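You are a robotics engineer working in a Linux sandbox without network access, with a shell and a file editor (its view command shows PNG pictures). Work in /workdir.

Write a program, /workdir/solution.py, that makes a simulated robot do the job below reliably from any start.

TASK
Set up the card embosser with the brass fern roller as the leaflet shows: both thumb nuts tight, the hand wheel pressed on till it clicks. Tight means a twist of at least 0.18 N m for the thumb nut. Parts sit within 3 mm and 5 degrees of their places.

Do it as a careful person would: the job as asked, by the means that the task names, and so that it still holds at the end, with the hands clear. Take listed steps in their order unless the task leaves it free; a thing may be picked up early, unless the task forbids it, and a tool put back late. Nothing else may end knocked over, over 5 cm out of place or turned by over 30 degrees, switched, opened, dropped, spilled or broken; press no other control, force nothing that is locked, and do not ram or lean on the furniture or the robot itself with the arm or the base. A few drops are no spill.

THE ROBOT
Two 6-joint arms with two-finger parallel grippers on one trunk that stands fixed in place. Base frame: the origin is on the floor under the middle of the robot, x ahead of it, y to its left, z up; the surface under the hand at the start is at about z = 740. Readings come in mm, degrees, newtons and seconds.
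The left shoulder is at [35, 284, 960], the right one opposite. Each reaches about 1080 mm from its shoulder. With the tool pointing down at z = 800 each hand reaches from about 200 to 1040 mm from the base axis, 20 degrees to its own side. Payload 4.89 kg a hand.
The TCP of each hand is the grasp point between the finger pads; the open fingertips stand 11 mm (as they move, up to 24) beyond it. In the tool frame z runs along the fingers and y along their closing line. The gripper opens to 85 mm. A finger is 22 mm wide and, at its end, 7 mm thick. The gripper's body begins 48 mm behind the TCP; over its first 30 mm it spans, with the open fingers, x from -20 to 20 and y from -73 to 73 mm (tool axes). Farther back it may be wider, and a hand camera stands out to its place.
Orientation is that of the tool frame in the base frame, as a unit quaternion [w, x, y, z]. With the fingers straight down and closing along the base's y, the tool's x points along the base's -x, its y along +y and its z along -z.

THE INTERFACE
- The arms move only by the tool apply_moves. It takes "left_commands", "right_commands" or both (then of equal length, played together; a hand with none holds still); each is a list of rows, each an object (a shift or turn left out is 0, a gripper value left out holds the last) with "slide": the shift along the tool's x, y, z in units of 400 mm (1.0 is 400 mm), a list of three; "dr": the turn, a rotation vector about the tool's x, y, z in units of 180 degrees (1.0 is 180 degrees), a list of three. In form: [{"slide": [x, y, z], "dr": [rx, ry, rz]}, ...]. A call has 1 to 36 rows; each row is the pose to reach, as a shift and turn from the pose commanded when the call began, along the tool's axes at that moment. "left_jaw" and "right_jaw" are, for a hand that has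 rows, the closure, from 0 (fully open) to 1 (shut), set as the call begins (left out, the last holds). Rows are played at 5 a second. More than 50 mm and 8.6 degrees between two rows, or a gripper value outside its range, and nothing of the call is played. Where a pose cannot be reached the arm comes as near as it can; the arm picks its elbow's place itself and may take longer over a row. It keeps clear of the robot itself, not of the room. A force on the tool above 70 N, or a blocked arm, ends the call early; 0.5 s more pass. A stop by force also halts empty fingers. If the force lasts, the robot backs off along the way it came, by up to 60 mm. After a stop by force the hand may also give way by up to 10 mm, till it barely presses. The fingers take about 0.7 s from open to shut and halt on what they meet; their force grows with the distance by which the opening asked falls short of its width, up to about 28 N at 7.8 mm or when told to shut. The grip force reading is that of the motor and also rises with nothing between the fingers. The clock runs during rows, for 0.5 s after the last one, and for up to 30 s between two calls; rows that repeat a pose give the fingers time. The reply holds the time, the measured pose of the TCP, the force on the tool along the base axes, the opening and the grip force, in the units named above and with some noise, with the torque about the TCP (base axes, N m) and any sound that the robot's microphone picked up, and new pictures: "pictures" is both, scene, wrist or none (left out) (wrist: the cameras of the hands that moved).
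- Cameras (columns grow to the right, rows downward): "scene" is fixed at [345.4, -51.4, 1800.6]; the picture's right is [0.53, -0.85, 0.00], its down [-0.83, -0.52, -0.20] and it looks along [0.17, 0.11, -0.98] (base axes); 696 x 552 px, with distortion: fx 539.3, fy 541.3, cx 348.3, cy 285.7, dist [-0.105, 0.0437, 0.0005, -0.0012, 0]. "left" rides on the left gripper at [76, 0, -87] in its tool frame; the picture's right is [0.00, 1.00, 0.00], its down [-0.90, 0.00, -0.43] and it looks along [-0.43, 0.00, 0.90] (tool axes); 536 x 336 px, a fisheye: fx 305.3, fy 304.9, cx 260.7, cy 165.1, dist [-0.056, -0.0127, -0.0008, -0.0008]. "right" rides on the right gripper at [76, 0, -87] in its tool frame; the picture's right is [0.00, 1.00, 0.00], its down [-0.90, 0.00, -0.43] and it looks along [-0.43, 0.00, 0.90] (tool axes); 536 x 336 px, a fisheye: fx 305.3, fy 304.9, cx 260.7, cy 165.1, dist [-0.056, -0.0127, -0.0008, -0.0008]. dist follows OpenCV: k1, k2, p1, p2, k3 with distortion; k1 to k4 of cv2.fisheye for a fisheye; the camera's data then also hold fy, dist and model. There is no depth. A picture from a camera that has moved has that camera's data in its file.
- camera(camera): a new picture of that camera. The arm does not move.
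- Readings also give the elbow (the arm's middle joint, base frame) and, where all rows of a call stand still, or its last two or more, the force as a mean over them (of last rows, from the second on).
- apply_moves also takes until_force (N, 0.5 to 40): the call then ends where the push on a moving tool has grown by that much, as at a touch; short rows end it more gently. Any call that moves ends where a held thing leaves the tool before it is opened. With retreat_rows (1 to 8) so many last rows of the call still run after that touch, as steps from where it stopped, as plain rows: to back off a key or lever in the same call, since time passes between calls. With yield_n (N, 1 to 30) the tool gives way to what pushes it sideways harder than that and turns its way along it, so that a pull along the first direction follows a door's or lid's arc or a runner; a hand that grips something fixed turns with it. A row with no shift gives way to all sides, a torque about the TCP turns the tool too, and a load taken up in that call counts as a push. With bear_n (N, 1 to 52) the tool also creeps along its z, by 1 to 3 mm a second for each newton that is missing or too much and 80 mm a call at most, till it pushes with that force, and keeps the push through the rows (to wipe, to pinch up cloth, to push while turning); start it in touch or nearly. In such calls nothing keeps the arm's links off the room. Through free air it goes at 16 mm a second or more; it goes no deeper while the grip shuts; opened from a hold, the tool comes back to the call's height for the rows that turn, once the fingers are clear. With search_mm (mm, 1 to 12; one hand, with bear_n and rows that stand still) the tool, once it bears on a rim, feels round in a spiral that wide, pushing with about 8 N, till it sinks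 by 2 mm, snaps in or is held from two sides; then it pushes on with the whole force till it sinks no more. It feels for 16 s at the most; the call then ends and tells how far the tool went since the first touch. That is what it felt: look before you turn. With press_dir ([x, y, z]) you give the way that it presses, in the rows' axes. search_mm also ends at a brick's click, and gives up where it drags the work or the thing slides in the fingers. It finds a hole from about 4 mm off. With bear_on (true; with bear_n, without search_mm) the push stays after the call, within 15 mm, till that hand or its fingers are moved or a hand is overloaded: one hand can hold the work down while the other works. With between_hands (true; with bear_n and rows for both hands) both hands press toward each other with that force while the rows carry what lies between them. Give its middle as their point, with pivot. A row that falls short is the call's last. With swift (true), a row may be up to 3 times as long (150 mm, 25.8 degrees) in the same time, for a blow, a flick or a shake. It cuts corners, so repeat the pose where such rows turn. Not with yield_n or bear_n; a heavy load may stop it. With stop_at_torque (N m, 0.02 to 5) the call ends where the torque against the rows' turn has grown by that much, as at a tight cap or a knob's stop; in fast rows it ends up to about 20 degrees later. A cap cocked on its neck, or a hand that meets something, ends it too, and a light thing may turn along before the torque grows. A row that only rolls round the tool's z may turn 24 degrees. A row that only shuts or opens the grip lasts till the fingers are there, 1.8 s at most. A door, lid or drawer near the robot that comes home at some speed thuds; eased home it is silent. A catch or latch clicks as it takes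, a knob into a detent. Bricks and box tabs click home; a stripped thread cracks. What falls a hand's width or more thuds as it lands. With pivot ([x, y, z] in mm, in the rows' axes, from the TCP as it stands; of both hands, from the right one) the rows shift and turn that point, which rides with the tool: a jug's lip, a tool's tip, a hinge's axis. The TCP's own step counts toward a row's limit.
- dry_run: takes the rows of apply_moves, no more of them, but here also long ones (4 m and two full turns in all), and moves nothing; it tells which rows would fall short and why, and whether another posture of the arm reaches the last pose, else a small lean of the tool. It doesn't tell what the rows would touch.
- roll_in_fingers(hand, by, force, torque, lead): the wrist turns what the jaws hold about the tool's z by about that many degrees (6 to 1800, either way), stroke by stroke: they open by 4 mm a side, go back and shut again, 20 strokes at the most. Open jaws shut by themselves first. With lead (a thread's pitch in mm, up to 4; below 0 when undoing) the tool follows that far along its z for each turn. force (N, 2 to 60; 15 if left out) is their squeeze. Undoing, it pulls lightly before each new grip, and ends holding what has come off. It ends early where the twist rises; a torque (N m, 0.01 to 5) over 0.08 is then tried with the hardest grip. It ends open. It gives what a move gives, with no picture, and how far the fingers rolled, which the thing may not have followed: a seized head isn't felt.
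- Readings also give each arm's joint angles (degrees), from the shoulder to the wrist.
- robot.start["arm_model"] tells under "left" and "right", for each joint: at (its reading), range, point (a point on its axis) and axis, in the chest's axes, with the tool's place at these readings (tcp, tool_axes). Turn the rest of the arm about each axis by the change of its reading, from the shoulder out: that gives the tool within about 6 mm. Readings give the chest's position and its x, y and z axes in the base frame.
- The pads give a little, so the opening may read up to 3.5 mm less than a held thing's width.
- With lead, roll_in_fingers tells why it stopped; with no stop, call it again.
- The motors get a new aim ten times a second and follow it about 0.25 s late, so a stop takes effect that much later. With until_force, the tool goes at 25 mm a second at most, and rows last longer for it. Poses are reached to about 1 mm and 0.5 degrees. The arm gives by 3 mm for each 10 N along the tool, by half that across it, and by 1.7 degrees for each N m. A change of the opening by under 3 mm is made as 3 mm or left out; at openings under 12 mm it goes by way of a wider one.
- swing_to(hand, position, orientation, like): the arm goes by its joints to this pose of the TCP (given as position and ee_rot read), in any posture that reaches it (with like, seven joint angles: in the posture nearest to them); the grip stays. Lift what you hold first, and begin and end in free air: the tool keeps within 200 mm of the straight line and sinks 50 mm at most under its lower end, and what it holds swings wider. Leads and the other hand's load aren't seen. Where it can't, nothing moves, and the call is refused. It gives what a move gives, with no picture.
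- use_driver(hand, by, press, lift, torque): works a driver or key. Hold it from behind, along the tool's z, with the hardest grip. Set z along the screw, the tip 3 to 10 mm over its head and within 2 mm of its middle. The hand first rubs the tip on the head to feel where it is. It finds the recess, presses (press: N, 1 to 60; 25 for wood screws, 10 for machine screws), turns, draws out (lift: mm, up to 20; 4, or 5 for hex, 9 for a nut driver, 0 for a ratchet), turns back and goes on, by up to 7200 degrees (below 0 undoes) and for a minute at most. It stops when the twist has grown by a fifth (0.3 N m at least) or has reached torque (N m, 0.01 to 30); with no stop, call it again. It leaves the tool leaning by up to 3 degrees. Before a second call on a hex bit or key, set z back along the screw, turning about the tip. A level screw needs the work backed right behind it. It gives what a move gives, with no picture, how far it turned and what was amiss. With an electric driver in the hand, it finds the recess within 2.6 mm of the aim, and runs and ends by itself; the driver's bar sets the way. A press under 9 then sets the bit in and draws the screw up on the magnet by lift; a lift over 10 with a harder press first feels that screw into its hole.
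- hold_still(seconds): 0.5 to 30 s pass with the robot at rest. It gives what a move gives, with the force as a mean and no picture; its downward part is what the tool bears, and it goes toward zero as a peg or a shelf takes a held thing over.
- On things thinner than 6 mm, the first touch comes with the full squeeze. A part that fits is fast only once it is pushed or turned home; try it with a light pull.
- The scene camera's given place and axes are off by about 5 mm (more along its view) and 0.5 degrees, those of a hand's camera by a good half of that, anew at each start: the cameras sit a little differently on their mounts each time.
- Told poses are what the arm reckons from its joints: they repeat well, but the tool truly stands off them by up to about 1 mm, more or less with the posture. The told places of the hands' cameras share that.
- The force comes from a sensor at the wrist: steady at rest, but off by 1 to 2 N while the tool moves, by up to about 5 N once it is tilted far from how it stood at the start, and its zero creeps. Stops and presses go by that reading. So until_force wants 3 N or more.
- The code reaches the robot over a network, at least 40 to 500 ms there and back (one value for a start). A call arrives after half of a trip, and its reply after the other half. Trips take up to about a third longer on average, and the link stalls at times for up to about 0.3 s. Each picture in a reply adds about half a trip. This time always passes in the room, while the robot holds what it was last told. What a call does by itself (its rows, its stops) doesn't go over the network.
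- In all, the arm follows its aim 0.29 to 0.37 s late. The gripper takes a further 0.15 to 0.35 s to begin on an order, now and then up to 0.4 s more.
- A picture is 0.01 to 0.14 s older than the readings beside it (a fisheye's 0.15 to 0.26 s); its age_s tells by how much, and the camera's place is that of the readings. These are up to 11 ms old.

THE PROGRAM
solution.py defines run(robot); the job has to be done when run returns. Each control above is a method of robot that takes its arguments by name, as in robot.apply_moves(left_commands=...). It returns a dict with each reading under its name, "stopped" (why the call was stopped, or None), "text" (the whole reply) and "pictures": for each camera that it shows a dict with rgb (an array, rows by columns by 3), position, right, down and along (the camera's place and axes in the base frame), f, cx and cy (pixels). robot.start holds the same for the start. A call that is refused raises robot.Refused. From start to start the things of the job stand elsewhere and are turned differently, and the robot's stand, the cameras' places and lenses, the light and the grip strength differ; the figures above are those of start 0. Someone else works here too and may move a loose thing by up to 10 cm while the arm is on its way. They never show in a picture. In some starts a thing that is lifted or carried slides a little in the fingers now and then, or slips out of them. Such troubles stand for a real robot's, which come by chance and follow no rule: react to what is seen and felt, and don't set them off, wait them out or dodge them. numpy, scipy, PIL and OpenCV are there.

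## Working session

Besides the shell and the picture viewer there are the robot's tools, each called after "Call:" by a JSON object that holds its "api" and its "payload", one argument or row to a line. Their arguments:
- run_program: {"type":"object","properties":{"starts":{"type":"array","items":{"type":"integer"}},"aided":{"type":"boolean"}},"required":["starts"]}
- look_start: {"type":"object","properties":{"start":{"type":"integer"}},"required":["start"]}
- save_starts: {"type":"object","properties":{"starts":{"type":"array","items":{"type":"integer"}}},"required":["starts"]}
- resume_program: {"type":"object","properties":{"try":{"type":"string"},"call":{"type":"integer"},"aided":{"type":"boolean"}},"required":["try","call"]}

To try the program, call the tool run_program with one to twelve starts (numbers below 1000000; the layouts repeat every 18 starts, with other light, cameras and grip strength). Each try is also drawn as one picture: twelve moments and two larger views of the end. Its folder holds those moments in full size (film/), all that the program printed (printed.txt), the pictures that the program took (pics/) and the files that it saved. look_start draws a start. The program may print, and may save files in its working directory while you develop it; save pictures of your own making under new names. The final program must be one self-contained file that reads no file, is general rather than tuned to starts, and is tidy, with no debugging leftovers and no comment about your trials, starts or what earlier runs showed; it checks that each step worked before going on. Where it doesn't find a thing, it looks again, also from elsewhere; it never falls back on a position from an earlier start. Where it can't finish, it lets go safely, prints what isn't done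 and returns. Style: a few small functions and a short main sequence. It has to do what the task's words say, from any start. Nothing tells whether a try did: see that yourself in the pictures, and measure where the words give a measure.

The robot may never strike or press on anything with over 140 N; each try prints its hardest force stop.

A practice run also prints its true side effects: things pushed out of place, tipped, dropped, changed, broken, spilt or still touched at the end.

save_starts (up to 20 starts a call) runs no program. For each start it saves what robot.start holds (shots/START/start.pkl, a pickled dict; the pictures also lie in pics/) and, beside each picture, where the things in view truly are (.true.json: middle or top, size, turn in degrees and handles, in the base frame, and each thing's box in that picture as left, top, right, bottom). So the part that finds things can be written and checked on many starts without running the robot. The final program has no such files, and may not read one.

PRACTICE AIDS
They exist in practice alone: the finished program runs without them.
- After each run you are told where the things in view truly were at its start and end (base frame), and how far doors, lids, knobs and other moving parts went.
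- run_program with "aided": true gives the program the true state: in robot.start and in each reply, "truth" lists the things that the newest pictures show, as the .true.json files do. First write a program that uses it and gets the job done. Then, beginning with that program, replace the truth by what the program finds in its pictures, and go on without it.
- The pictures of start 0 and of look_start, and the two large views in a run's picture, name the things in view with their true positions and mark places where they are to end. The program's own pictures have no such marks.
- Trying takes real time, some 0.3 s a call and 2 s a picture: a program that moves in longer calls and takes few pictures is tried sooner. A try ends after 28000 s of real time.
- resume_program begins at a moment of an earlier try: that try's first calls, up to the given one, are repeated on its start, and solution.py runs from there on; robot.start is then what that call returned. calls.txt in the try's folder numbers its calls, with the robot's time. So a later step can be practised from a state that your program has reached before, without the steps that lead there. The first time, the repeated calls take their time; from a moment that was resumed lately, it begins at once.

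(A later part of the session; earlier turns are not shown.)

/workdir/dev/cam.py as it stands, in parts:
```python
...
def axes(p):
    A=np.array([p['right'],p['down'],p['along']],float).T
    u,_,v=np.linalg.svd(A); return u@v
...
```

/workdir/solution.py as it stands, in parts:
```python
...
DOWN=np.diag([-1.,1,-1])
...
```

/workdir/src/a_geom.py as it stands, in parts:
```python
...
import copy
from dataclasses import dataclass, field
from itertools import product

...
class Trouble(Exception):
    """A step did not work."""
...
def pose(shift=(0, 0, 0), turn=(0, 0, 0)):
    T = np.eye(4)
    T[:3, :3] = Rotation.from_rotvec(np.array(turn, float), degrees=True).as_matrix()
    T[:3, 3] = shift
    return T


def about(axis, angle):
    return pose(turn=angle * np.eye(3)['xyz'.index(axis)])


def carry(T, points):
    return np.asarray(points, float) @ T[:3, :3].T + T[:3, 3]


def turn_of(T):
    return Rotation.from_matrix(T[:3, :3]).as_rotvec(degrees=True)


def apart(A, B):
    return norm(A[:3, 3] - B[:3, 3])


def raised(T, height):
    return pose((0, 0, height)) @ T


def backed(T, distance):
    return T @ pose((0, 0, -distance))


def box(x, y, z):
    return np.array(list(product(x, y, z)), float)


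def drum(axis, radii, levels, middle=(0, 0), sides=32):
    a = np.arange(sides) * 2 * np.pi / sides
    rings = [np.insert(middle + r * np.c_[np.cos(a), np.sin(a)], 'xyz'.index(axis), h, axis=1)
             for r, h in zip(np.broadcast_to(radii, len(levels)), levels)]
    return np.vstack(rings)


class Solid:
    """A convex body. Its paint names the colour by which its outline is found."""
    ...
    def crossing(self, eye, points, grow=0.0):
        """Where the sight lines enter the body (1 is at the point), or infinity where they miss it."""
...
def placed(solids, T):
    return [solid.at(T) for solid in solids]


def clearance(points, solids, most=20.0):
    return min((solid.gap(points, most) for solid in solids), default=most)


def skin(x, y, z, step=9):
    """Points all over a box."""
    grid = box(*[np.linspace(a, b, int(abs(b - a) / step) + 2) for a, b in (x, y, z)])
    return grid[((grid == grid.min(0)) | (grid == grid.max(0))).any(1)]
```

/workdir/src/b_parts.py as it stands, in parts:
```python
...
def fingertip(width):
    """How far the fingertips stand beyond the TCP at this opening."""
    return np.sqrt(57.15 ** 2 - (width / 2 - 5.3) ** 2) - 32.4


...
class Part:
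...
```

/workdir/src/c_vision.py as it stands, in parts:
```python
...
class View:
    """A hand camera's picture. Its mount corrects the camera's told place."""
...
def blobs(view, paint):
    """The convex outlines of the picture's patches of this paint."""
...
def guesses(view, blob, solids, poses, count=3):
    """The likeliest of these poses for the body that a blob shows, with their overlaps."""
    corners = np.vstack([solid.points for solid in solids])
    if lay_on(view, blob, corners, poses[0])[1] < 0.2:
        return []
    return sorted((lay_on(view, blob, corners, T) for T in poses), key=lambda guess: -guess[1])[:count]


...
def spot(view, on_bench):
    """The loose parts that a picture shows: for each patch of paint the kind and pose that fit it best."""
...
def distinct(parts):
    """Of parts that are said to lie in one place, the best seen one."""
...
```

```bash
cd /workdir/src; cat > d_arm.py <<'E'

# ---------------------------------------------------------------- the arms

REACH = 810         # upper arm and forearm, a little short of straight
CAMERA = pose((76, 0, -87), (0, -25.5, 0))
BALL = np.array([p / norm(p) for p in box(*[(-1, 0, 1)] * 3) if p.any()])


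@lru_cache
def hand_skin(width):
    """Points all over the gripper at this opening, in the tool's axes."""
    tip, half = fingertip(width), width / 2
    boxes = [((-20, 20), (-60 - half / 3, 60 + half / 3), (-96, -50)), ((-56, -30), (-19, 19), (-123, -85)),
             ((62, 97), (-14, 14), (-118, -85))]
    for s in SIDES:
        boxes += [((-11, 11), (s * half, s * (half + 7.5)), (tip - 38, tip)),
                  ((-9, 9), (s * (half + 7), s * (half + 14)), (tip - 40, tip - 6)),
                  ((-17, 17), (s * half, s * (half + 32)), (tip - 70, tip - 43))]
    return np.vstack([skin(*b) for b in boxes] + [drum('z', 38, range(-200, -100, 12), sides=16)])


def aimed(place, yaw=0, lean=0):
    """A tool pose that points down, turned by yaw and then leaning ahead."""
    return pose(place) @ about('z', yaw) @ about('y', -lean) @ DOWN


def tilt_and_yaw(T):
    """The tool's orientation as a tilt (a level rotation vector) after a yaw."""
    axis = np.cross((0, 0, -1), T[:3, 2])
    tilt = axis / (norm(axis) + 1e-12) * np.degrees(np.arccos(np.clip(-T[2, 2], -1, 1)))
    return np.r_[tilt, turn_of(pose(turn=-tilt) @ T @ DOWN)[2]]


def line(A, B, step=40):
    """Poses from A to B that are one row apart. The wrist unwinds rather than pass through its limit."""
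    a, b = (np.r_[T[:3, 3], tilt_and_yaw(T)] for T in (A, B))
    count = int(max(norm((b - a)[:3]) / step, (norm((b - a)[3:6]) + abs(b - a)[6]) / 7.5)) + 1
    return [pose(x[:3], x[3:6]) @ about('z', x[6]) @ DOWN for x in np.linspace(a, b, count + 1)[1:]]


class Hand:
    def __init__(self, robot, name):
        self.robot, self.name, self.side = robot, name, 1 if name == 'left' else -1
        self.base = np.add(robot.start['chest position'], robot.start['arm_model'][name]['point'][0])
        self.home = aimed((440, self.side * 470, 1060))
        self.mount = np.eye(4)      # the camera's true place in its told axes
        self.frame = None           # the embosser's frame as this hand reckons it
        self.load = self.hold = None
        self.read(robot.start)

    def read(self, reply):
        w, *xyz = reply[self.name + '_ee_rot']
        self.at = pose(reply[self.name + '_position'], Rotation.from_quat([*xyz, w]).as_rotvec(degrees=True))
        self.width = reply[self.name + '_gripper_width']
        self.force = np.array(reply[self.name + '_force'])
        self.torque = np.array(reply[self.name + '_ft_torque'])
        self.reply = reply
        return reply

    def wrist(self, T):
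        """The wrist's three joints at a tool pose, outermost first, and the way the arm heads."""
        outer = T[:3, 3] - 242 * T[:3, 2]
        x, y = (outer - self.base)[:2]
        heading = np.arctan2(y, x) + self.side * np.arcsin(min(134 / np.hypot(x, y), 1))
        across = np.array([-np.sin(heading), np.cos(heading), 0])
        ahead = np.cross(T[:3, 2], across)
        second = outer - 100 * ahead / norm(ahead)
        return np.array([outer, second, second + self.side * 134 * across]), np.degrees(heading)

    def stretch(self, T):
        """How far the arm has to stretch for a tool pose; infinite if the wrist can't turn that far."""
        joints, heading = self.wrist(T)
        yaw = tilt_and_yaw(T)[3]
        return norm(joints[2] - self.base) if abs(yaw - heading) < 160 and abs(yaw) < 165 else np.inf

    def room(self, T, width, obstacles, load=np.zeros((0, 3))):
        """How much room the hand, its wrist and its load have at a tool pose."""
        joints = (self.wrist(T)[0][:, None] + 64 * BALL).reshape(-1, 3)
        points = np.vstack([carry(T, hand_skin(round(width))), joints])
        above = points[:, 2].min() - TABLE + 4
        return min(clearance(np.vstack([points, carry(T, load)]), obstacles), above)

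    def play(self, poses, width=None, **options):
        """Moves through the poses, and stops early where the robot does."""
        if width is not None:
            options[self.name + '_jaw'] = float(np.clip((84.8 - width) / 84.8, 0, 1))
        for first in range(0, len(poses), 36):
            steps = [inv(self.at) @ T for T in poses[first:first + 36]]
            rows = [{'slide': list(T[:3, 3] / 400), 'dr': list(turn_of(T) / 180)} for T in steps]
            if self.read(self.robot.apply_moves(**{self.name + '_commands': rows}, **options))['stopped']:
                log('   stopped:', self.reply['stopped'][:150])  #DEV
                break
        return self.reply

    def go(self, goal, step=40, **options):
        return self.play(line(self.at, goal, step) + [goal], **options)

    def set_fingers(self, width):
        self.play([self.at] * 5, width)

    def look(self):
        reply = self.read(self.robot.camera(camera=self.name))
        return View(reply['pictures'][self.name], self.mount)

    def drawn_in(self, T):
        """The pose, moved toward the shoulder as far as is needed to reach it with ease."""
        inward = np.r_[(self.base - T[:3, 3])[:2], 0]
        for _ in range(40):
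            if not REACH - 15 < self.stretch(T) < np.inf:
                break
            T = pose(10 * inward / norm(inward)) @ T
        return T

    def route(self, goal, width, obstacles):
        """The lowest way to the goal that keeps clear of the obstacles."""
        load = carry(self.hold, self.load.kind.skin) if self.load else np.zeros((0, 3))
        needed = min(15, *(self.room(T, width, obstacles, load) - 1 for T in (self.at, goal)))
        for lift, pull in [(None, 0)] + sorted(product((0, 40, 80, 140, 220), (0, 60, 140, 240)), key=sum):
            stops = [self.at, goal]
            if lift is not None:
                level = max(self.at[2, 3], goal[2, 3]) + lift
                stops[1:1] = [self.drawn_in(pose((-pull, 0, level - T[2, 3])) @ T) for T in stops]
            legs = [(A, B) for A, B in zip(stops, stops[1:]) if not np.allclose(A, B)]
            if all(self.stretch(T) < REACH + 4 and self.room(T, width, obstacles, load) >= needed
                   for A, B in legs for T in line(A, B, 15)):
                return [T for A, B in legs for T in line(A, B)] + [goal]
        raise Trouble(f'the {self.name} hand has no clear way')

E
cat > e_job.py <<'E'

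# ---------------------------------------------------------------- what lies where

class Bench:
    """What is known of the things on the bench."""

    def __init__(self, robot):
        self.hands = [Hand(robot, 'left'), Hand(robot, 'right')]
        self.frame = self.leaflet = None
        self.fixed = []         # solids that stay where they are: wall, leaflet, cradle, chock
        self.loose = []
        self.fitted = []

    def built(self):
        return placed(FRAME, self.frame) + [s for part in self.fitted for s in placed(part.kind.solids, part.at)]

    def obstacles(self, but=None):
        loose = [s for part in self.loose if part is not but for s in placed(part.kind.solids, part.at)]
        return self.fixed + loose + (self.built() if self.frame is not None else [])

    def shows_bench(self, view, point):
        """Whether the sight line to a point ends on the bench's top rather than on something else."""
        place = carry(inv(self.frame), point)[:2]
        covers = placed(LEAFLET, self.leaflet) + [s for part in self.fitted for s in placed(part.kind.solids, part.at)]
        return ((place > BENCH[0]).all() and (place < BENCH[1]).all()
                and all(solid.crossing(view.at[:3, 3], point[None], 3)[0] > 1 for solid in covers))

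    def travel(self, hand, goal, width=None):
        """Moves a hand through free air, with the other one out of the way."""
        other = self.hands[self.hands[0] is hand]
        if apart(other.at, other.home) > 30 and goal is not hand.home:
            self.travel(other, other.home)
        route = hand.route(goal, max(hand.width, width or 0), self.obstacles(hand.load))
        hand.play(route + [goal], width)
        if apart(hand.at, goal) > 8:
            raise Trouble(f'the {hand.name} hand was stopped on its way')

    def viewpoints(self, hand, target, ways):
        """Of the ways (yaw, lean, distance) to look at a point, the tool poses that are free and in reach."""
        obstacles = self.obstacles()
        for yaw, lean, distance in ways:
            camera = backed(aimed(target, yaw, lean) @ pose(turn=turn_of(CAMERA)), distance)
            T = camera @ inv(CAMERA)
            if hand.stretch(T) < REACH - 10 and hand.room(T, 85, obstacles) > 15:
                yield T


def find_frame(bench):
    """Finds the frame, and gives the picture from above that shows it."""
    hand = bench.hands[1]
    for x, y in ((600, 0), (640, -150), (520, 100)):
        bench.travel(hand, aimed((x, y, 1110), lean=-12), 85)
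        view = hand.look()
        starts = [T for blob in blobs(view, 'pure green') for T, overlap in
                  guesses(view, blob, FRAME, [pose((0, 0, TABLE), (0, 0, yaw)) for yaw in range(-30, 31, 10)])
                  if overlap > 0.45]
        fits = [fit([view], FRAME, T, (20, 20, 3, 0, 0, 10), (12, 8, 4, 2)) for T in starts]
        frame, score = max(fits, key=lambda f: f[1], default=(None, 0))
        log('frame', score, frame)  #DEV
        if score > 0.45:
            bench.frame = frame
            bench.fixed = [WALL.at(frame)]
            return
    raise Trouble('the frame is not to be seen')


def find_leaflet(bench):
    """Finds the leaflet that stands behind the frame, so as to keep clear of it."""
    hand = bench.hands[1]
    for y in (0, -100, 100):
        bench.travel(hand, hand.drawn_in(aimed(carry(bench.frame, (-170, y, 340)))), 85)
        view = hand.look()
        starts = [bench.frame @ pose((x, side, 0)) for x in (85, 115) for side in range(-120, 121, 30)]
        blockers = bench.built() + finger_solids(hand)
        fits = [fit([view], LEAFLET, T, (20, 20, 0, 0, 0, 4), (14, 6, 3), blockers) for T in starts]
        leaflet, score = max(fits, key=lambda f: f[1])
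        log('leaflet', score, leaflet, sorted(round(f[1], 2) for f in fits))  #DEV
        if score > 0.45:
            bench.leaflet = leaflet
            bench.fixed += placed(LEAFLET_BULK, leaflet)
            return
    raise Trouble('the leaflet is not to be seen')


def finger_solids(hand):
    tip, half = fingertip(hand.width), hand.width / 2
    return [Solid(box((-w, w), (s * half, s * (half + thick)), z)).at(hand.at) for s in SIDES
            for w, thick, z in ((11, 12, (tip - 40, tip)), (18, 32, (tip - 80, tip - 38)))]


def calibrate(bench, hand):
    """Looks at the empty frame from several sides to learn its place and how the camera is mounted."""
    views = []
    for yaw, leans, distances in ((-60, (10, 25, 40), (270, 330)), (0, (-15, 0, 15), (300, 350)), (0, (30, 40), (230, 270)),
                                  (50, (0, 15, 30), (220, 260)), (90, (10, 25), (230, 290))):
        ways = product([-hand.side * yaw], leans, distances)
        for T in islice(bench.viewpoints(hand, carry(bench.frame, (0, 0, 70)), ways), 1):
            bench.travel(hand, T, 85)
            views.append(hand.look())
    hand.frame, score = fit(views, FRAME, bench.frame, (5, 5, 2, 0, 0, 2), (10, 6, 3, 2, 2),
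                            mount_spread=(2, 2, 4, 0.3, 0.3, 0.3))
    log('calibrated', hand.name, len(views), score, hand.frame, hand.mount)  #DEV
    if score < 0.5:
        raise Trouble(f"the {hand.name} camera's pictures of the frame don't agree")
    bench.frame = hand.frame


LOOKOUTS = ((0, -150, 230, 0), (1, -130, -260, 0), (1, -170, 0, 0), (1, 40, -400, 45), (0, 40, 400, -45),
            (1, -40, -120, 70), (0, -40, 120, -70))


def survey(bench):
    """Looks over the bench, from more places till all parts that are still to be fitted have been seen."""
    wanted = Counter(kind for kind, _ in STEPS[len(bench.fitted):])
    seen = []
    for count, (which, x, y, yaw) in enumerate(LOOKOUTS):
        hand = bench.hands[which]
        bench.travel(hand, hand.drawn_in(aimed(carry(bench.frame, (x, y, 320)), yaw)), 85)
        seen = distinct(seen + spot(hand.look(), bench.shows_bench))
        bench.loose = [part for kind, number in wanted.items() for part in [p for p in seen if p.kind is kind][:number]]
        log('survey', [(p.kind.name, round(p.score, 2), p.at) for p in seen])  #DEV
        if count >= 1 and len(bench.loose) == wanted.total() and min(part.score for part in bench.loose) > 0.45:
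            return


# ---------------------------------------------------------------- picking up

def opening(grip):
    return min(grip.width + 16, 85)


def can_take(hand, tool, grip, obstacles):
    """Whether the hand gets to this tool pose with open fingers, and up from it."""
    poses = [tool, backed(tool, 25), backed(tool, 60), raised(tool, 30)]
    return (all(hand.stretch(T) < REACH for T in poses)
            and all(hand.room(T, opening(grip), obstacles) > 4 for T in poses))


def way_in(kind, seat, distance):
    """Where a part is this far short of its seat: the wheel comes from the side, the others from above."""
    return seat @ pose((0, -distance, 0) if kind is WHEEL else (0, 0, distance))


def entry(kind, seat, frame):
    """How far short of its seat a part is just clear of what it goes onto or into."""
    return {NUT: 6, BRIDGE: 14, WHEEL: 16}.get(kind, 114 + 10 * (kind is not BLOCK) - (seat[2, 3] - frame[2, 3]))


def seating(bench, hand, kind, grip, seat, obstacles):
    """The turn in its seat with which the hand best fits a part that it holds so, and that turn's cost."""
    best = (np.inf, None)
    for turn in kind.turns:
        goal = bench.frame @ seat @ turn
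        poses = [way_in(kind, goal, d) @ grip.tool for d in (0, entry(kind, goal, bench.frame) + 12)]
        stretch, (*tilt, yaw) = max(hand.stretch(T) for T in poses), tilt_and_yaw(poses[0])
        cost = max(stretch - 770, 0) + norm(tilt) / 2 + abs(yaw) / 10
        if stretch < REACH and cost < best[0] and all(hand.room(T, grip.width + 8, obstacles) > 1.5 for T in poses):
            best = (cost, turn)
    return best


def plan_fitting(bench, part, seat, obstacles):
    """The best hand, grip and turn to take a part straight to its seat, or None."""
    plans = []
    for hand, grip in product(bench.hands, part.kind.grips):
        tool = part.at @ grip.tool
        if grip.final and can_take(hand, tool, grip, obstacles):
            cost, turn = seating(bench, hand, part.kind, grip, seat, obstacles)
            cost += grip.cost + max(hand.stretch(tool) - 780, 0) / 2 - hand.room(tool, opening(grip), obstacles)
            plans.append((cost, hand, grip, turn))
    cost, *plan = min(plans, key=lambda plan: plan[0], default=(np.inf,))
    return plan if cost < np.inf else None


def plan_moving(bench, part, seat):
    """A hand and grip to move a part, and a free place on the bench from where it can be fitted."""
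    obstacles = bench.obstacles(part)
    later = obstacles + [ASSEMBLED.at(bench.frame)] * (part.kind is NUT)
    takes = [(grip.cost + max(hand.stretch(part.at @ grip.tool) - 780, 0)
              - hand.room(part.at @ grip.tool, opening(grip), obstacles), hand, grip)
             for hand, grip in product(bench.hands, part.kind.grips) if can_take(hand, part.at @ grip.tool, grip, obstacles)]
    height = 26 if part.kind is WHEEL else 0
    places = [bench.frame @ pose((x, y, height), (0, 0, yaw)) for x, y, yaw in
              product((-130, -95, -50, 0), range(-300, 301, 50), (0, -45, 45, 90))]
    free = [clearance(carry(T, part.kind.skin), later, 70) for T in places]
    places = [T for gap, T in sorted(zip(free, places), key=lambda p: -p[0] + abs(p[1][1, 3] - part.at[1, 3]) / 20) if gap > 25]
    for _, hand, grip in sorted(takes, key=lambda take: take[0])[:12]:
        for place in places:
            if can_take(hand, place @ grip.tool, grip, obstacles) and plan_fitting(bench, Part(part.kind, place), seat, obstacles):
                return hand, grip, place
    raise Trouble(f'no hand can take the {part.kind.name}')


def inspect(bench, part):
    """Looks at a part from near by and notes how it lies. False if it is gone."""
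    heading = turn_of(part.at)[2]
    yaws = [heading + side * turn for turn in (55, 35, 90, 125) for side in SIDES] if part.kind is WHEEL else (0, 40, -40, 80, -80)
    covers = placed(LEAFLET, bench.leaflet) + bench.built()
    hands = sorted(bench.hands, key=lambda hand: norm(hand.base - part.at[:3, 3]))
    for hand in hands:
        for T in bench.viewpoints(hand, part.at[:3, 3], ((yaw, lean, 240) for lean in (0, 15, 30, -15) for yaw in yaws)):
            eye, corners = (T @ CAMERA)[:3, 3], carry(part.at, part.kind.skin)
            if np.mean([np.min([solid.crossing(eye, corners) for solid in covers], axis=0) > 1]) > 0.8:
                bench.travel(hand, T, 85)
                return recognise(bench, hand.look(), part)
    return True


def recognise(bench, view, part):
    """Updates a part from a picture that should show it. False if it doesn't."""
    others = [p for p in bench.loose if p is not part]
    seen = [p for p in spot(view, bench.shows_bench) if p.kind is part.kind
            and all(apart(p.at, other.at) > 22 for other in others)]
    log('recognise', part.kind.name, part.at, [(round(p.score, 2), p.at) for p in seen])  #DEV
    if seen:
        part.at = min(seen, key=lambda p: apart(p.at, part.at)).at
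    return bool(seen)


def take(bench, hand, part, grip):
    """Grips a part and lifts it. False if it doesn't lie as was thought."""
    bench.travel(hand, backed(part.at @ grip.tool, 45), opening(grip))
    view = hand.look()
    spread = (4, 4, 0.7, 0, 0, 0 if part.kind is NUT else 4)
    at, score = fit([view], part.kind.solids, part.at, spread, (8, 4, 2), finger_solids(hand) + bench.built())
    log('take', hand.name, part.kind.name, score, part.at, at, 'grip', grip.tool)  #DEV
    if score < 0.5 or apart(at, part.at) > 6:
        return False
    part.at, tool = at, at @ grip.tool
    hand.go(backed(tool, 22))
    hand.go(tool, step=8, until_force=10)
    log('  at grasp', inv(tool) @ hand.at, hand.force)  #DEV
    hand.set_fingers(0)
    log('  gripped', hand.width, hand.reply[hand.name + '_grasp_force'], hand.force)  #DEV
    if abs(hand.width - grip.width + 1) > 3:
        hand.set_fingers(opening(grip))
        hand.go(backed(tool, 60))
        return False
    hand.load, hand.hold = part, inv(hand.at) @ part.at
    hand.hold[1, 3] = inv(grip.tool)[1, 3]
    hand.go(raised(hand.at, 30), step=10)
    return True


def check_hold(hand, view):
    """Measures how the part sits in the fingers."""
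    solids = placed(hand.load.kind.solids, hand.hold)
    T, score = fit([view], solids, hand.at, (2, 0.5, 2, 0.3, 2, 0.3), (8, 4, 2), finger_solids(hand))
    log('  hold', score, inv(hand.at) @ T)  #DEV
    hand.hold = inv(hand.at) @ T @ hand.hold


def let_go(hand, width):
    hand.load.at = hand.at @ hand.hold
    hand.load = None
    hand.set_fingers(width)


def move_part(bench, hand, part, grip, place):
    bench.travel(hand, raised(place, 25) @ inv(hand.hold))
    check_hold(hand, hand.look())
    hand.go(raised(place, -3) @ inv(hand.hold), step=5, until_force=4)
    log('  set down', inv(place) @ hand.at @ hand.hold, hand.force)  #DEV
    let_go(hand, opening(grip))
    hand.go(backed(hand.at, 50), step=15)


def fetch(bench, kind, seat):
    """Picks up a part of this kind in a grip with which it can be fitted. Gives the hand and the seat's turn."""
    for _ in range(8):
        parts = [part for part in bench.loose if part.kind is kind]
        if not parts:
            survey(bench)
            continue
        part = min(parts, key=lambda p: (plan_fitting(bench, p, seat, bench.obstacles(p)) is None, apart(p.at, bench.frame @ seat)))
        if not inspect(bench, part):
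            survey(bench)
        elif plan := plan_fitting(bench, part, seat, bench.obstacles(part)):
            hand, grip, turn = plan
            if take(bench, hand, part, grip):
                return hand, grip, turn
        else:
            hand, grip, place = plan_moving(bench, part, seat)
            if take(bench, hand, part, grip):
                move_part(bench, hand, part, grip, place)
    raise Trouble(f'the {kind.name} could not be picked up')


# ---------------------------------------------------------------- fitting

def line_up(bench, hand, seat):
    """Brings the held part just short of its seat. Gives the seat as it is seen from there."""
    kind = hand.load.kind
    check_hold(hand, hand.look())
    distance = entry(kind, hand.frame @ seat, hand.frame)
    bench.travel(hand, way_in(kind, hand.frame @ seat, distance + 12) @ inv(hand.hold))
    view = hand.look()
    check_hold(hand, view)
    blockers = finger_solids(hand) + placed(kind.solids, hand.at @ hand.hold) + bench.built()[len(FRAME):]
    frame, score = fit([view], FRAME, hand.frame, (0.5, 0.5, 0.5, 0, 0, 0.1), (3, 2), blockers)
    log('  frame here', score, inv(hand.frame) @ frame)  #DEV
    hand.go(way_in(kind, frame @ seat, distance + 3) @ inv(hand.hold))
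    log('  lined up', inv(frame @ seat) @ hand.at @ hand.hold, hand.force)  #DEV
    return frame @ seat


def fit_part(bench, kind, seat):
    hand, grip, turn = fetch(bench, kind, seat)
    part = hand.load
    goal = line_up(bench, hand, seat @ turn)
    hand.go(way_in(kind, goal, -3) @ inv(hand.hold), step=5, until_force=8)
    log('  in', inv(goal) @ hand.at @ hand.hold, hand.force)  #DEV
    if kind is NUT:
        for _ in range(3):
            reply = hand.read(hand.robot.roll_in_fingers(hand=hand.name, by=1800, lead=1.0, torque=0.28))
            log(reply['text'], inv(goal) @ hand.at @ hand.hold)  #DEV
            break
    if kind is WHEEL:
        reply = hand.go(way_in(kind, goal, -12) @ inv(hand.hold), step=2, until_force=25)
        log(reply['text'], inv(goal) @ hand.at @ hand.hold)  #DEV
    let_go(hand, grip.width + 10)
    bench.loose.remove(part)
    part.at = goal
    bench.fitted.append(part)
    hand.go(backed(hand.at, 60) if kind is WHEEL else raised(hand.at, entry(kind, goal, hand.frame) + 30), step=15)
    view = hand.look()
    at, score = fit([view], kind.solids, goal, (2, 2, 2, 2, 2, 2), (6, 3, 2), finger_solids(hand) + bench.built()[:-len(kind.solids)])
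    log('  seated', score, inv(goal) @ at)  #DEV


def run(robot):
    bench = Bench(robot)
    try:
        find_frame(bench)
        find_leaflet(bench)
        for hand in bench.hands[::-1]:
            calibrate(bench, hand)
        survey(bench)
        for part in bench.loose:
            if part.kind in (FERN, WHEEL):
                bench.fixed += placed(CRADLE if part.kind is FERN else CHOCK, part.at)
        for kind, seat in STEPS:
            fit_part(bench, kind, seat)
    except Trouble as trouble:
        print('Not done:', trouble)
    for hand in bench.hands:
        bench.travel(hand, hand.home)
E
sed -i 's/^from dataclasses import dataclass, field/from collections import Counter\nfrom dataclasses import dataclass, field\nfrom functools import lru_cache/; s/^from itertools import product/from itertools import islice, product/' a_geom.py
cat > z_dev.py <<'E'


def _fmt(a):
    if isinstance(a, np.ndarray) and a.shape == (4, 4):
        return '<' + ' '.join(f'{v:.1f}' for v in a[:3, 3]) + ' | ' + ' '.join(f'{v:.1f}' for v in turn_of(a)) + '>'
    if isinstance(a, np.ndarray):
        return '[' + ' '.join(f'{v:.2f}' for v in a.ravel()) + ']'
    if isinstance(a, (list, tuple)):
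        return '(' + ', '.join(_fmt(v) for v in a) + ')'
    if isinstance(a, (float, np.floating)):
        return f'{a:.2f}'
    return str(a)


def log(*args):
    print(*[_fmt(a) for a in args])
E
cat > ../build.sh <<'E'
#!/bin/bash
# build.sh dev|final
cd /workdir/src
if [ "$1" = final ]; then cat [a-y]_*.py | grep -v '#DEV' > ../solution.py; else cat [a-z]_*.py > ../solution.py; fi
python3 -m py_compile ../solution.py && wc -l ../solution.py
E
chmod +x ../build.sh; ../build.sh dev; cd ..; python3 -c "
import solution as S,numpy as np,pickle
class R: start=pickle.load(open('shots/0/start.pkl','rb'))
h=S.Hand(R,'left'); print(h.wrist(h.at), h.base)
print(S.CAMERA.round(2))
for k in (S.WHEEL,):
  for g in k.grips[:1]+k.grips[18:19]: print(g.tool.round(2))
"
```

```text
916 ../solution.py
(array([[ 523.8       ,  198.6       , 1318.5       ],
       [ 425.44357661,  216.65585716, 1318.5       ],
       [ 449.63842521,  348.45346451, 1318.5       ]]), np.float64(-10.402296705712754)) [ 59.9 420.  959.8]
[[  0.9   -0.    -0.43  76.  ]
 [  0.     1.    -0.     0.  ]
 [  0.43   0.     0.9  -87.  ]
 [  0.     0.     0.     1.  ]]
[[-0.   -1.    0.   -0.  ]
 [-0.94  0.    0.34 -7.5 ]
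 [-0.34  0.   -0.94 12.37]
 [ 0.    0.    0.    1.  ]]
[[-0.    1.   -0.    0.  ]
 [ 0.94  0.    0.34 -7.5 ]
 [ 0.34  0.   -0.94 12.37]
 [ 0.    0.    0.    1.  ]]
```

```bash
cd /workdir; ls; ls runs; wc -l src/*; cat build.sh; cat src/a_geom.py src/b_parts.py
```

```text
__pycache__
build.sh
dev
pics
runs
shots
show_truth.py
solution.py
src
start0
002_start1
003_start0
004_start0
005_start7
  114 src/a_geom.py
  115 src/b_parts.py
  196 src/c_vision.py
  128 src/d_arm.py
  347 src/e_job.py
   16 src/z_dev.py
  916 total
#!/bin/bash
# build.sh dev|final
cd /workdir/src
if [ "$1" = final ]; then cat [a-y]_*.py | grep -v '#DEV' > ../solution.py; else cat [a-z]_*.py > ../solution.py; fi
python3 -m py_compile ../solution.py && wc -l ../solution.py
"""Sets up the card embosser as its leaflet shows.

Parts are found by fitting their outlines in the hand cameras' pictures. Lengths are in mm, angles in
degrees, and a pose is a 4 x 4 matrix. Each part's axes are those it has in the finished embosser:
x away from the robot, y to the left along the rollers, z up.
"""
import copy
from collections import Counter
from dataclasses import dataclass, field
from functools import lru_cache
from itertools import islice, product

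import cv2
import numpy as np
from numpy.linalg import inv, norm
from scipy.spatial import ConvexHull
from scipy.spatial.transform import Rotation


class Trouble(Exception):
    """A step did not work."""


# ---------------------------------------------------------------- geometry

def pose(shift=(0, 0, 0), turn=(0, 0, 0)):
    T = np.eye(4)
    T[:3, :3] = Rotation.from_rotvec(np.array(turn, float), degrees=True).as_matrix()
    T[:3, 3] = shift
    return T


def about(axis, angle):
    return pose(turn=angle * np.eye(3)['xyz'.index(axis)])


def carry(T, points):
    return np.asarray(points, float) @ T[:3, :3].T + T[:3, 3]


def turn_of(T):
    return Rotation.from_matrix(T[:3, :3]).as_rotvec(degrees=True)


def apart(A, B):
    return norm(A[:3, 3] - B[:3, 3])


def raised(T, height):
    return pose((0, 0, height)) @ T


def backed(T, distance):
    return T @ pose((0, 0, -distance))


def box(x, y, z):
    return np.array(list(product(x, y, z)), float)


def drum(axis, radii, levels, middle=(0, 0), sides=32):
    a = np.arange(sides) * 2 * np.pi / sides
    rings = [np.insert(middle + r * np.c_[np.cos(a), np.sin(a)], 'xyz'.index(axis), h, axis=1)
             for r, h in zip(np.broadcast_to(radii, len(levels)), levels)]
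    return np.vstack(rings)


class Solid:
    """A convex body. Its paint names the colour by which its outline is found."""

    def __init__(self, points, paint=None):
        self.points, self.paint = np.array(points, float), paint
        hull = ConvexHull(self.points)
        faces = hull.equations
        edges = np.array([(*np.delete(hull.simplices[i], k), i, j)
                          for i, others in enumerate(hull.neighbors) for k, j in enumerate(others)
                          if j > i and faces[i, :3] @ faces[j, :3] < 0.9999])
        self.edges, self.edge_faces = edges[:, :2], faces[edges[:, 2:]]
        self.planes = np.unique(faces.round(6), axis=0)

    def at(self, T):
        moved, back = copy.copy(self), inv(T)
        moved.points = carry(T, self.points)
        moved.planes, moved.edge_faces = self.planes @ back, self.edge_faces @ back
        return moved

    def gap(self, points, most):
        """How far the nearest point is outside the body, counted up to the given most."""
        low, high = self.points.min(0) - most, self.points.max(0) + most
        near = points[((points > low) & (points < high)).all(1)]
        return (near @ self.planes[:, :3].T + self.planes[:, 3]).max(1).min(initial=most)

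    def crossing(self, eye, points, grow=0.0):
        """Where the sight lines enter the body (1 is at the point), or infinity where they miss it."""
        start = self.planes[:, :3] @ eye + self.planes[:, 3] - grow
        slope = (points - eye) @ self.planes[:, :3].T
        t = -start / np.where(abs(slope) < 1e-9, 1e-9, slope)
        enter, leave = np.where(slope < 0, t, -np.inf).max(1), np.where(slope >= 0, t, np.inf).min(1)
        return np.where((enter < leave) & (leave > 0), enter, np.inf)


def placed(solids, T):
    return [solid.at(T) for solid in solids]


def clearance(points, solids, most=20.0):
    return min((solid.gap(points, most) for solid in solids), default=most)


def skin(x, y, z, step=9):
    """Points all over a box."""
    grid = box(*[np.linspace(a, b, int(abs(b - a) / step) + 2) for a, b in (x, y, z)])
    return grid[((grid == grid.min(0)) | (grid == grid.max(0))).any(1)]


# ---------------------------------------------------------------- the embosser's parts

TABLE = 740
DOWN = about('y', 180)
SIDES = (1, -1)
POST = ((10.75, 11), (10.75, 111.7), (13.2, 114.1), (28.7, 114.1), (28.7, 11))
FOOT = ((28.7, 11), (28.7, 49.5), (37.8, 11))
FRAME = ([Solid(box((-49.6, 49.6), (-74.6, 74.6), (0, 11)), 'green')]
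         + [Solid(box((-10.75, 10.75), (v * 48.3, v * 61.8), (11, 34)), 'green') for v in SIDES]
         + [Solid([(u * x, v * y, z) for x, z in shape for y in (48.3, 61.8)], 'green')
            for shape, u, v in product((POST, FOOT), SIDES, SIDES)]
         + [Solid(drum('z', 4.3, (11, 13.8), (u * 40.1, v * 30.2), 12), 'bolt') for u, v in product(SIDES, SIDES)]
         + [Solid(drum('z', 3, (114, 127.3), (v * 20, v * 55), 12), 'bolt') for v in SIDES])
LEAFLET = [Solid([(x, y, z) for x, z in ((0, 4), (149, 266), (153, 264), (4, 2)) for y in (-210, 210)], 'steel')]
LEAFLET_BULK = [Solid([(x, y, z) for x, z in ((-2, 0), (149, 268), (175, 255), (28, 0)) for y in (-210, 210)]),
                Solid(box((0, 193), (-210, 210), (0, 4))), Solid(box((60, 193), (-150, 150), (0, 105)))]
# The bench that the frame is bolted to, in the frame's axes, and the wall behind it.
BENCH = np.array([(-200, -450), (300, 450)])
WALL = Solid(box((311, 700), (-900, 900), (-100, 900)))
ASSEMBLED = Solid(box((-33, 33), (-68, 68), (0, 144)))
CRADLE = [Solid(box((-102, 102), (v * 49, v * 64), (-32, 3))) for v in SIDES] + [
    Solid(drum('y', 18, (-63, 63), (72, 0), 12))]
CHOCK = [Solid(box((u * 21, u * 33), (-23, 23), (-32, -20))) for u in SIDES]


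def fingertip(width):
    """How far the fingertips stand beyond the TCP at this opening."""
    return np.sqrt(57.15 ** 2 - (width / 2 - 5.3) ** 2) - 32.4


@dataclass(eq=False)
class Grip:
    tool: np.ndarray    # the TCP in the part's axes
    width: float
    cost: float
    final: bool         # the part can be fitted with this grip, not only moved


def grip(point, floor, width, yaw, lean=0, spin=0, final=True, cost=0):
    """Fingers over the point, their tips down to the floor; spin turns the grip about the part's y."""
    depth = (point[2] - floor - 11 * abs(np.sin(np.radians(lean)))) / np.cos(np.radians(lean))
    tool = about('y', spin) @ pose(point) @ about('z', yaw) @ about('y', -lean) @ DOWN
    return Grip(backed(tool, fingertip(width) - depth), width, cost + abs(lean) + abs(spin), final)


@dataclass(eq=False)
class Kind:
    name: str
    paint: str
    solids: list
    rest: float         # height of its origin over the table where it is laid out
    yaws: tuple         # its distinct headings
    grips: list
    turns: list         # turns that leave it the same in its seat
    skin: np.ndarray = field(init=False)

    def __post_init__(self):
        corners = np.vstack([solid.points for solid in self.solids])
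        self.skin = skin(*zip(corners.min(0), corners.max(0)))


def roller(paint):
    return [Solid(drum('y', (17, 17.9, 17.9, 17), (-42.1, -41.2, 41.2, 42.1)), paint),
            Solid(drum('y', 12, (-47, 47)), 'steel'), Solid(drum('y', 9.8, (-63, 63)), 'steel')]


LEANS = (0, 10, 20, 30, 40, 50, -10, -20, -30)
SPINS = [about('y', a) for a in (0, -8, -16, -24, 8)]
HALF_TURNS = [about('z', 0), about('z', 180)]
ROLLER_GRIPS = [grip((0, 0, 0), -9, 36, yaw, spin=spin) for yaw in (90, -90) for spin in (0, -8, 8, -16)]
RUBBER = Kind('rubber roller', 'black', roller('black') + [Solid(drum('y', 4.5, (-79.5, 0)), 'steel')],
              32, tuple(range(0, 360, 10)), ROLLER_GRIPS, SPINS)
FERN = Kind('fern roller', 'brass', roller('brass'), 32, tuple(range(-90, 90, 10)), ROLLER_GRIPS, SPINS)
BLOCK = Kind('pressure block', 'red',
             [Solid(box((-9.8, 9.8), (-7.6, 7.6), (0.5, 23.7)), 'red')]
             + [Solid(box((-14.8, 14.8), (v * 7.6, v * 10.6), (4.1, 23.7)), 'red') for v in SIDES],
             0, tuple(range(-90, 90, 10)),
             [grip((0, 0, 19), 10.5, 21, yaw, lean, final=abs(lean) <= 20) for yaw in (0, 180) for lean in LEANS]
             + [grip((0, 0, 15), 4, 30, yaw, lean, final=False, cost=5) for yaw in (90, -90) for lean in LEANS],
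             HALF_TURNS)
BRIDGE = Kind('bridge plate', 'steel',
              [Solid(box((-29.1, 29.1), (-66, 66), (7.9, 8)), 'steel'), Solid(box((-6.7, 6.7), (-27.4, 27.4), (8, 29)), 'dark')]
              + [Solid(drum('z', 3.75, (8.5, 8.51), (v * 20, v * 55), 12)) for v in SIDES],
              0, tuple(range(-90, 90, 10)),
              [grip((0, 0, 22), 11, 14, yaw, lean, final=abs(lean) <= 20) for yaw in (90, -90) for lean in LEANS]
              + [grip((0, 0, 22), 11, 56, yaw, lean, final=False, cost=10) for yaw in (0, 180) for lean in LEANS],
              HALF_TURNS)
NUT = Kind('thumb nut', 'yellow',
           [Solid(drum('z', 12.9, (4.9, 15)), 'yellow'), Solid(drum('z', 7, (0, 4.9), sides=12)),
            Solid(drum('z', 3.1, (15.5, 15.51), sides=16), 'dark')], 0, (0,),
           [grip((0, 0, 10), 3.5 if lean == 0 else 2, 26, yaw, lean, final=lean == 0, cost=abs(yaw) / 20)
            for yaw in range(-120, 121, 15) for lean in LEANS[:6]],
           [about('z', a) for a in range(0, 360, 15)])
WHEEL = Kind('hand wheel', 'red',
             [Solid(drum('y', (22.8, 25.7, 25.7), (-11, -8.1, 11)), 'red'),
              Solid(drum('y', 9.5, (-11.6, -11.5), sides=16), 'yellow')], 32, tuple(range(0, 360, 10)),
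             [grip((0, -3, 0), -11, 52, yaw, lean * np.sign(yaw), spin, cost=-25 * (yaw > 0) + 2 * abs(lean - 30))
              for yaw in (90, -90) for lean in (20, 30, 40) for spin in (0, -10, -20, -30, 10, 20)]
             + [grip((0, 0, 0), 4, 22, yaw, 0, spin, final=False) for yaw in (0, 180) for spin in range(-50, 51, 10)],
             [about('y', a) for a in range(-40, 41, 10)])
KINDS = (RUBBER, FERN, BLOCK, BRIDGE, NUT, WHEEL)

# The leaflet's steps: each part and its seat in the frame's axes.
STEPS = ([(RUBBER, pose((0, 0, 44))), (FERN, pose((0, 0, 80)))]
         + [(BLOCK, pose((0, v * 55, 90))) for v in SIDES] + [(BRIDGE, pose((0, 0, 114)))]
         + [(NUT, pose((v * 20, v * 55, 122))) for v in SIDES] + [(WHEEL, pose((0, -75, 44)))])


@dataclass(eq=False)
class Part:
    kind: Kind
    at: np.ndarray
    score: float = 1.0
```

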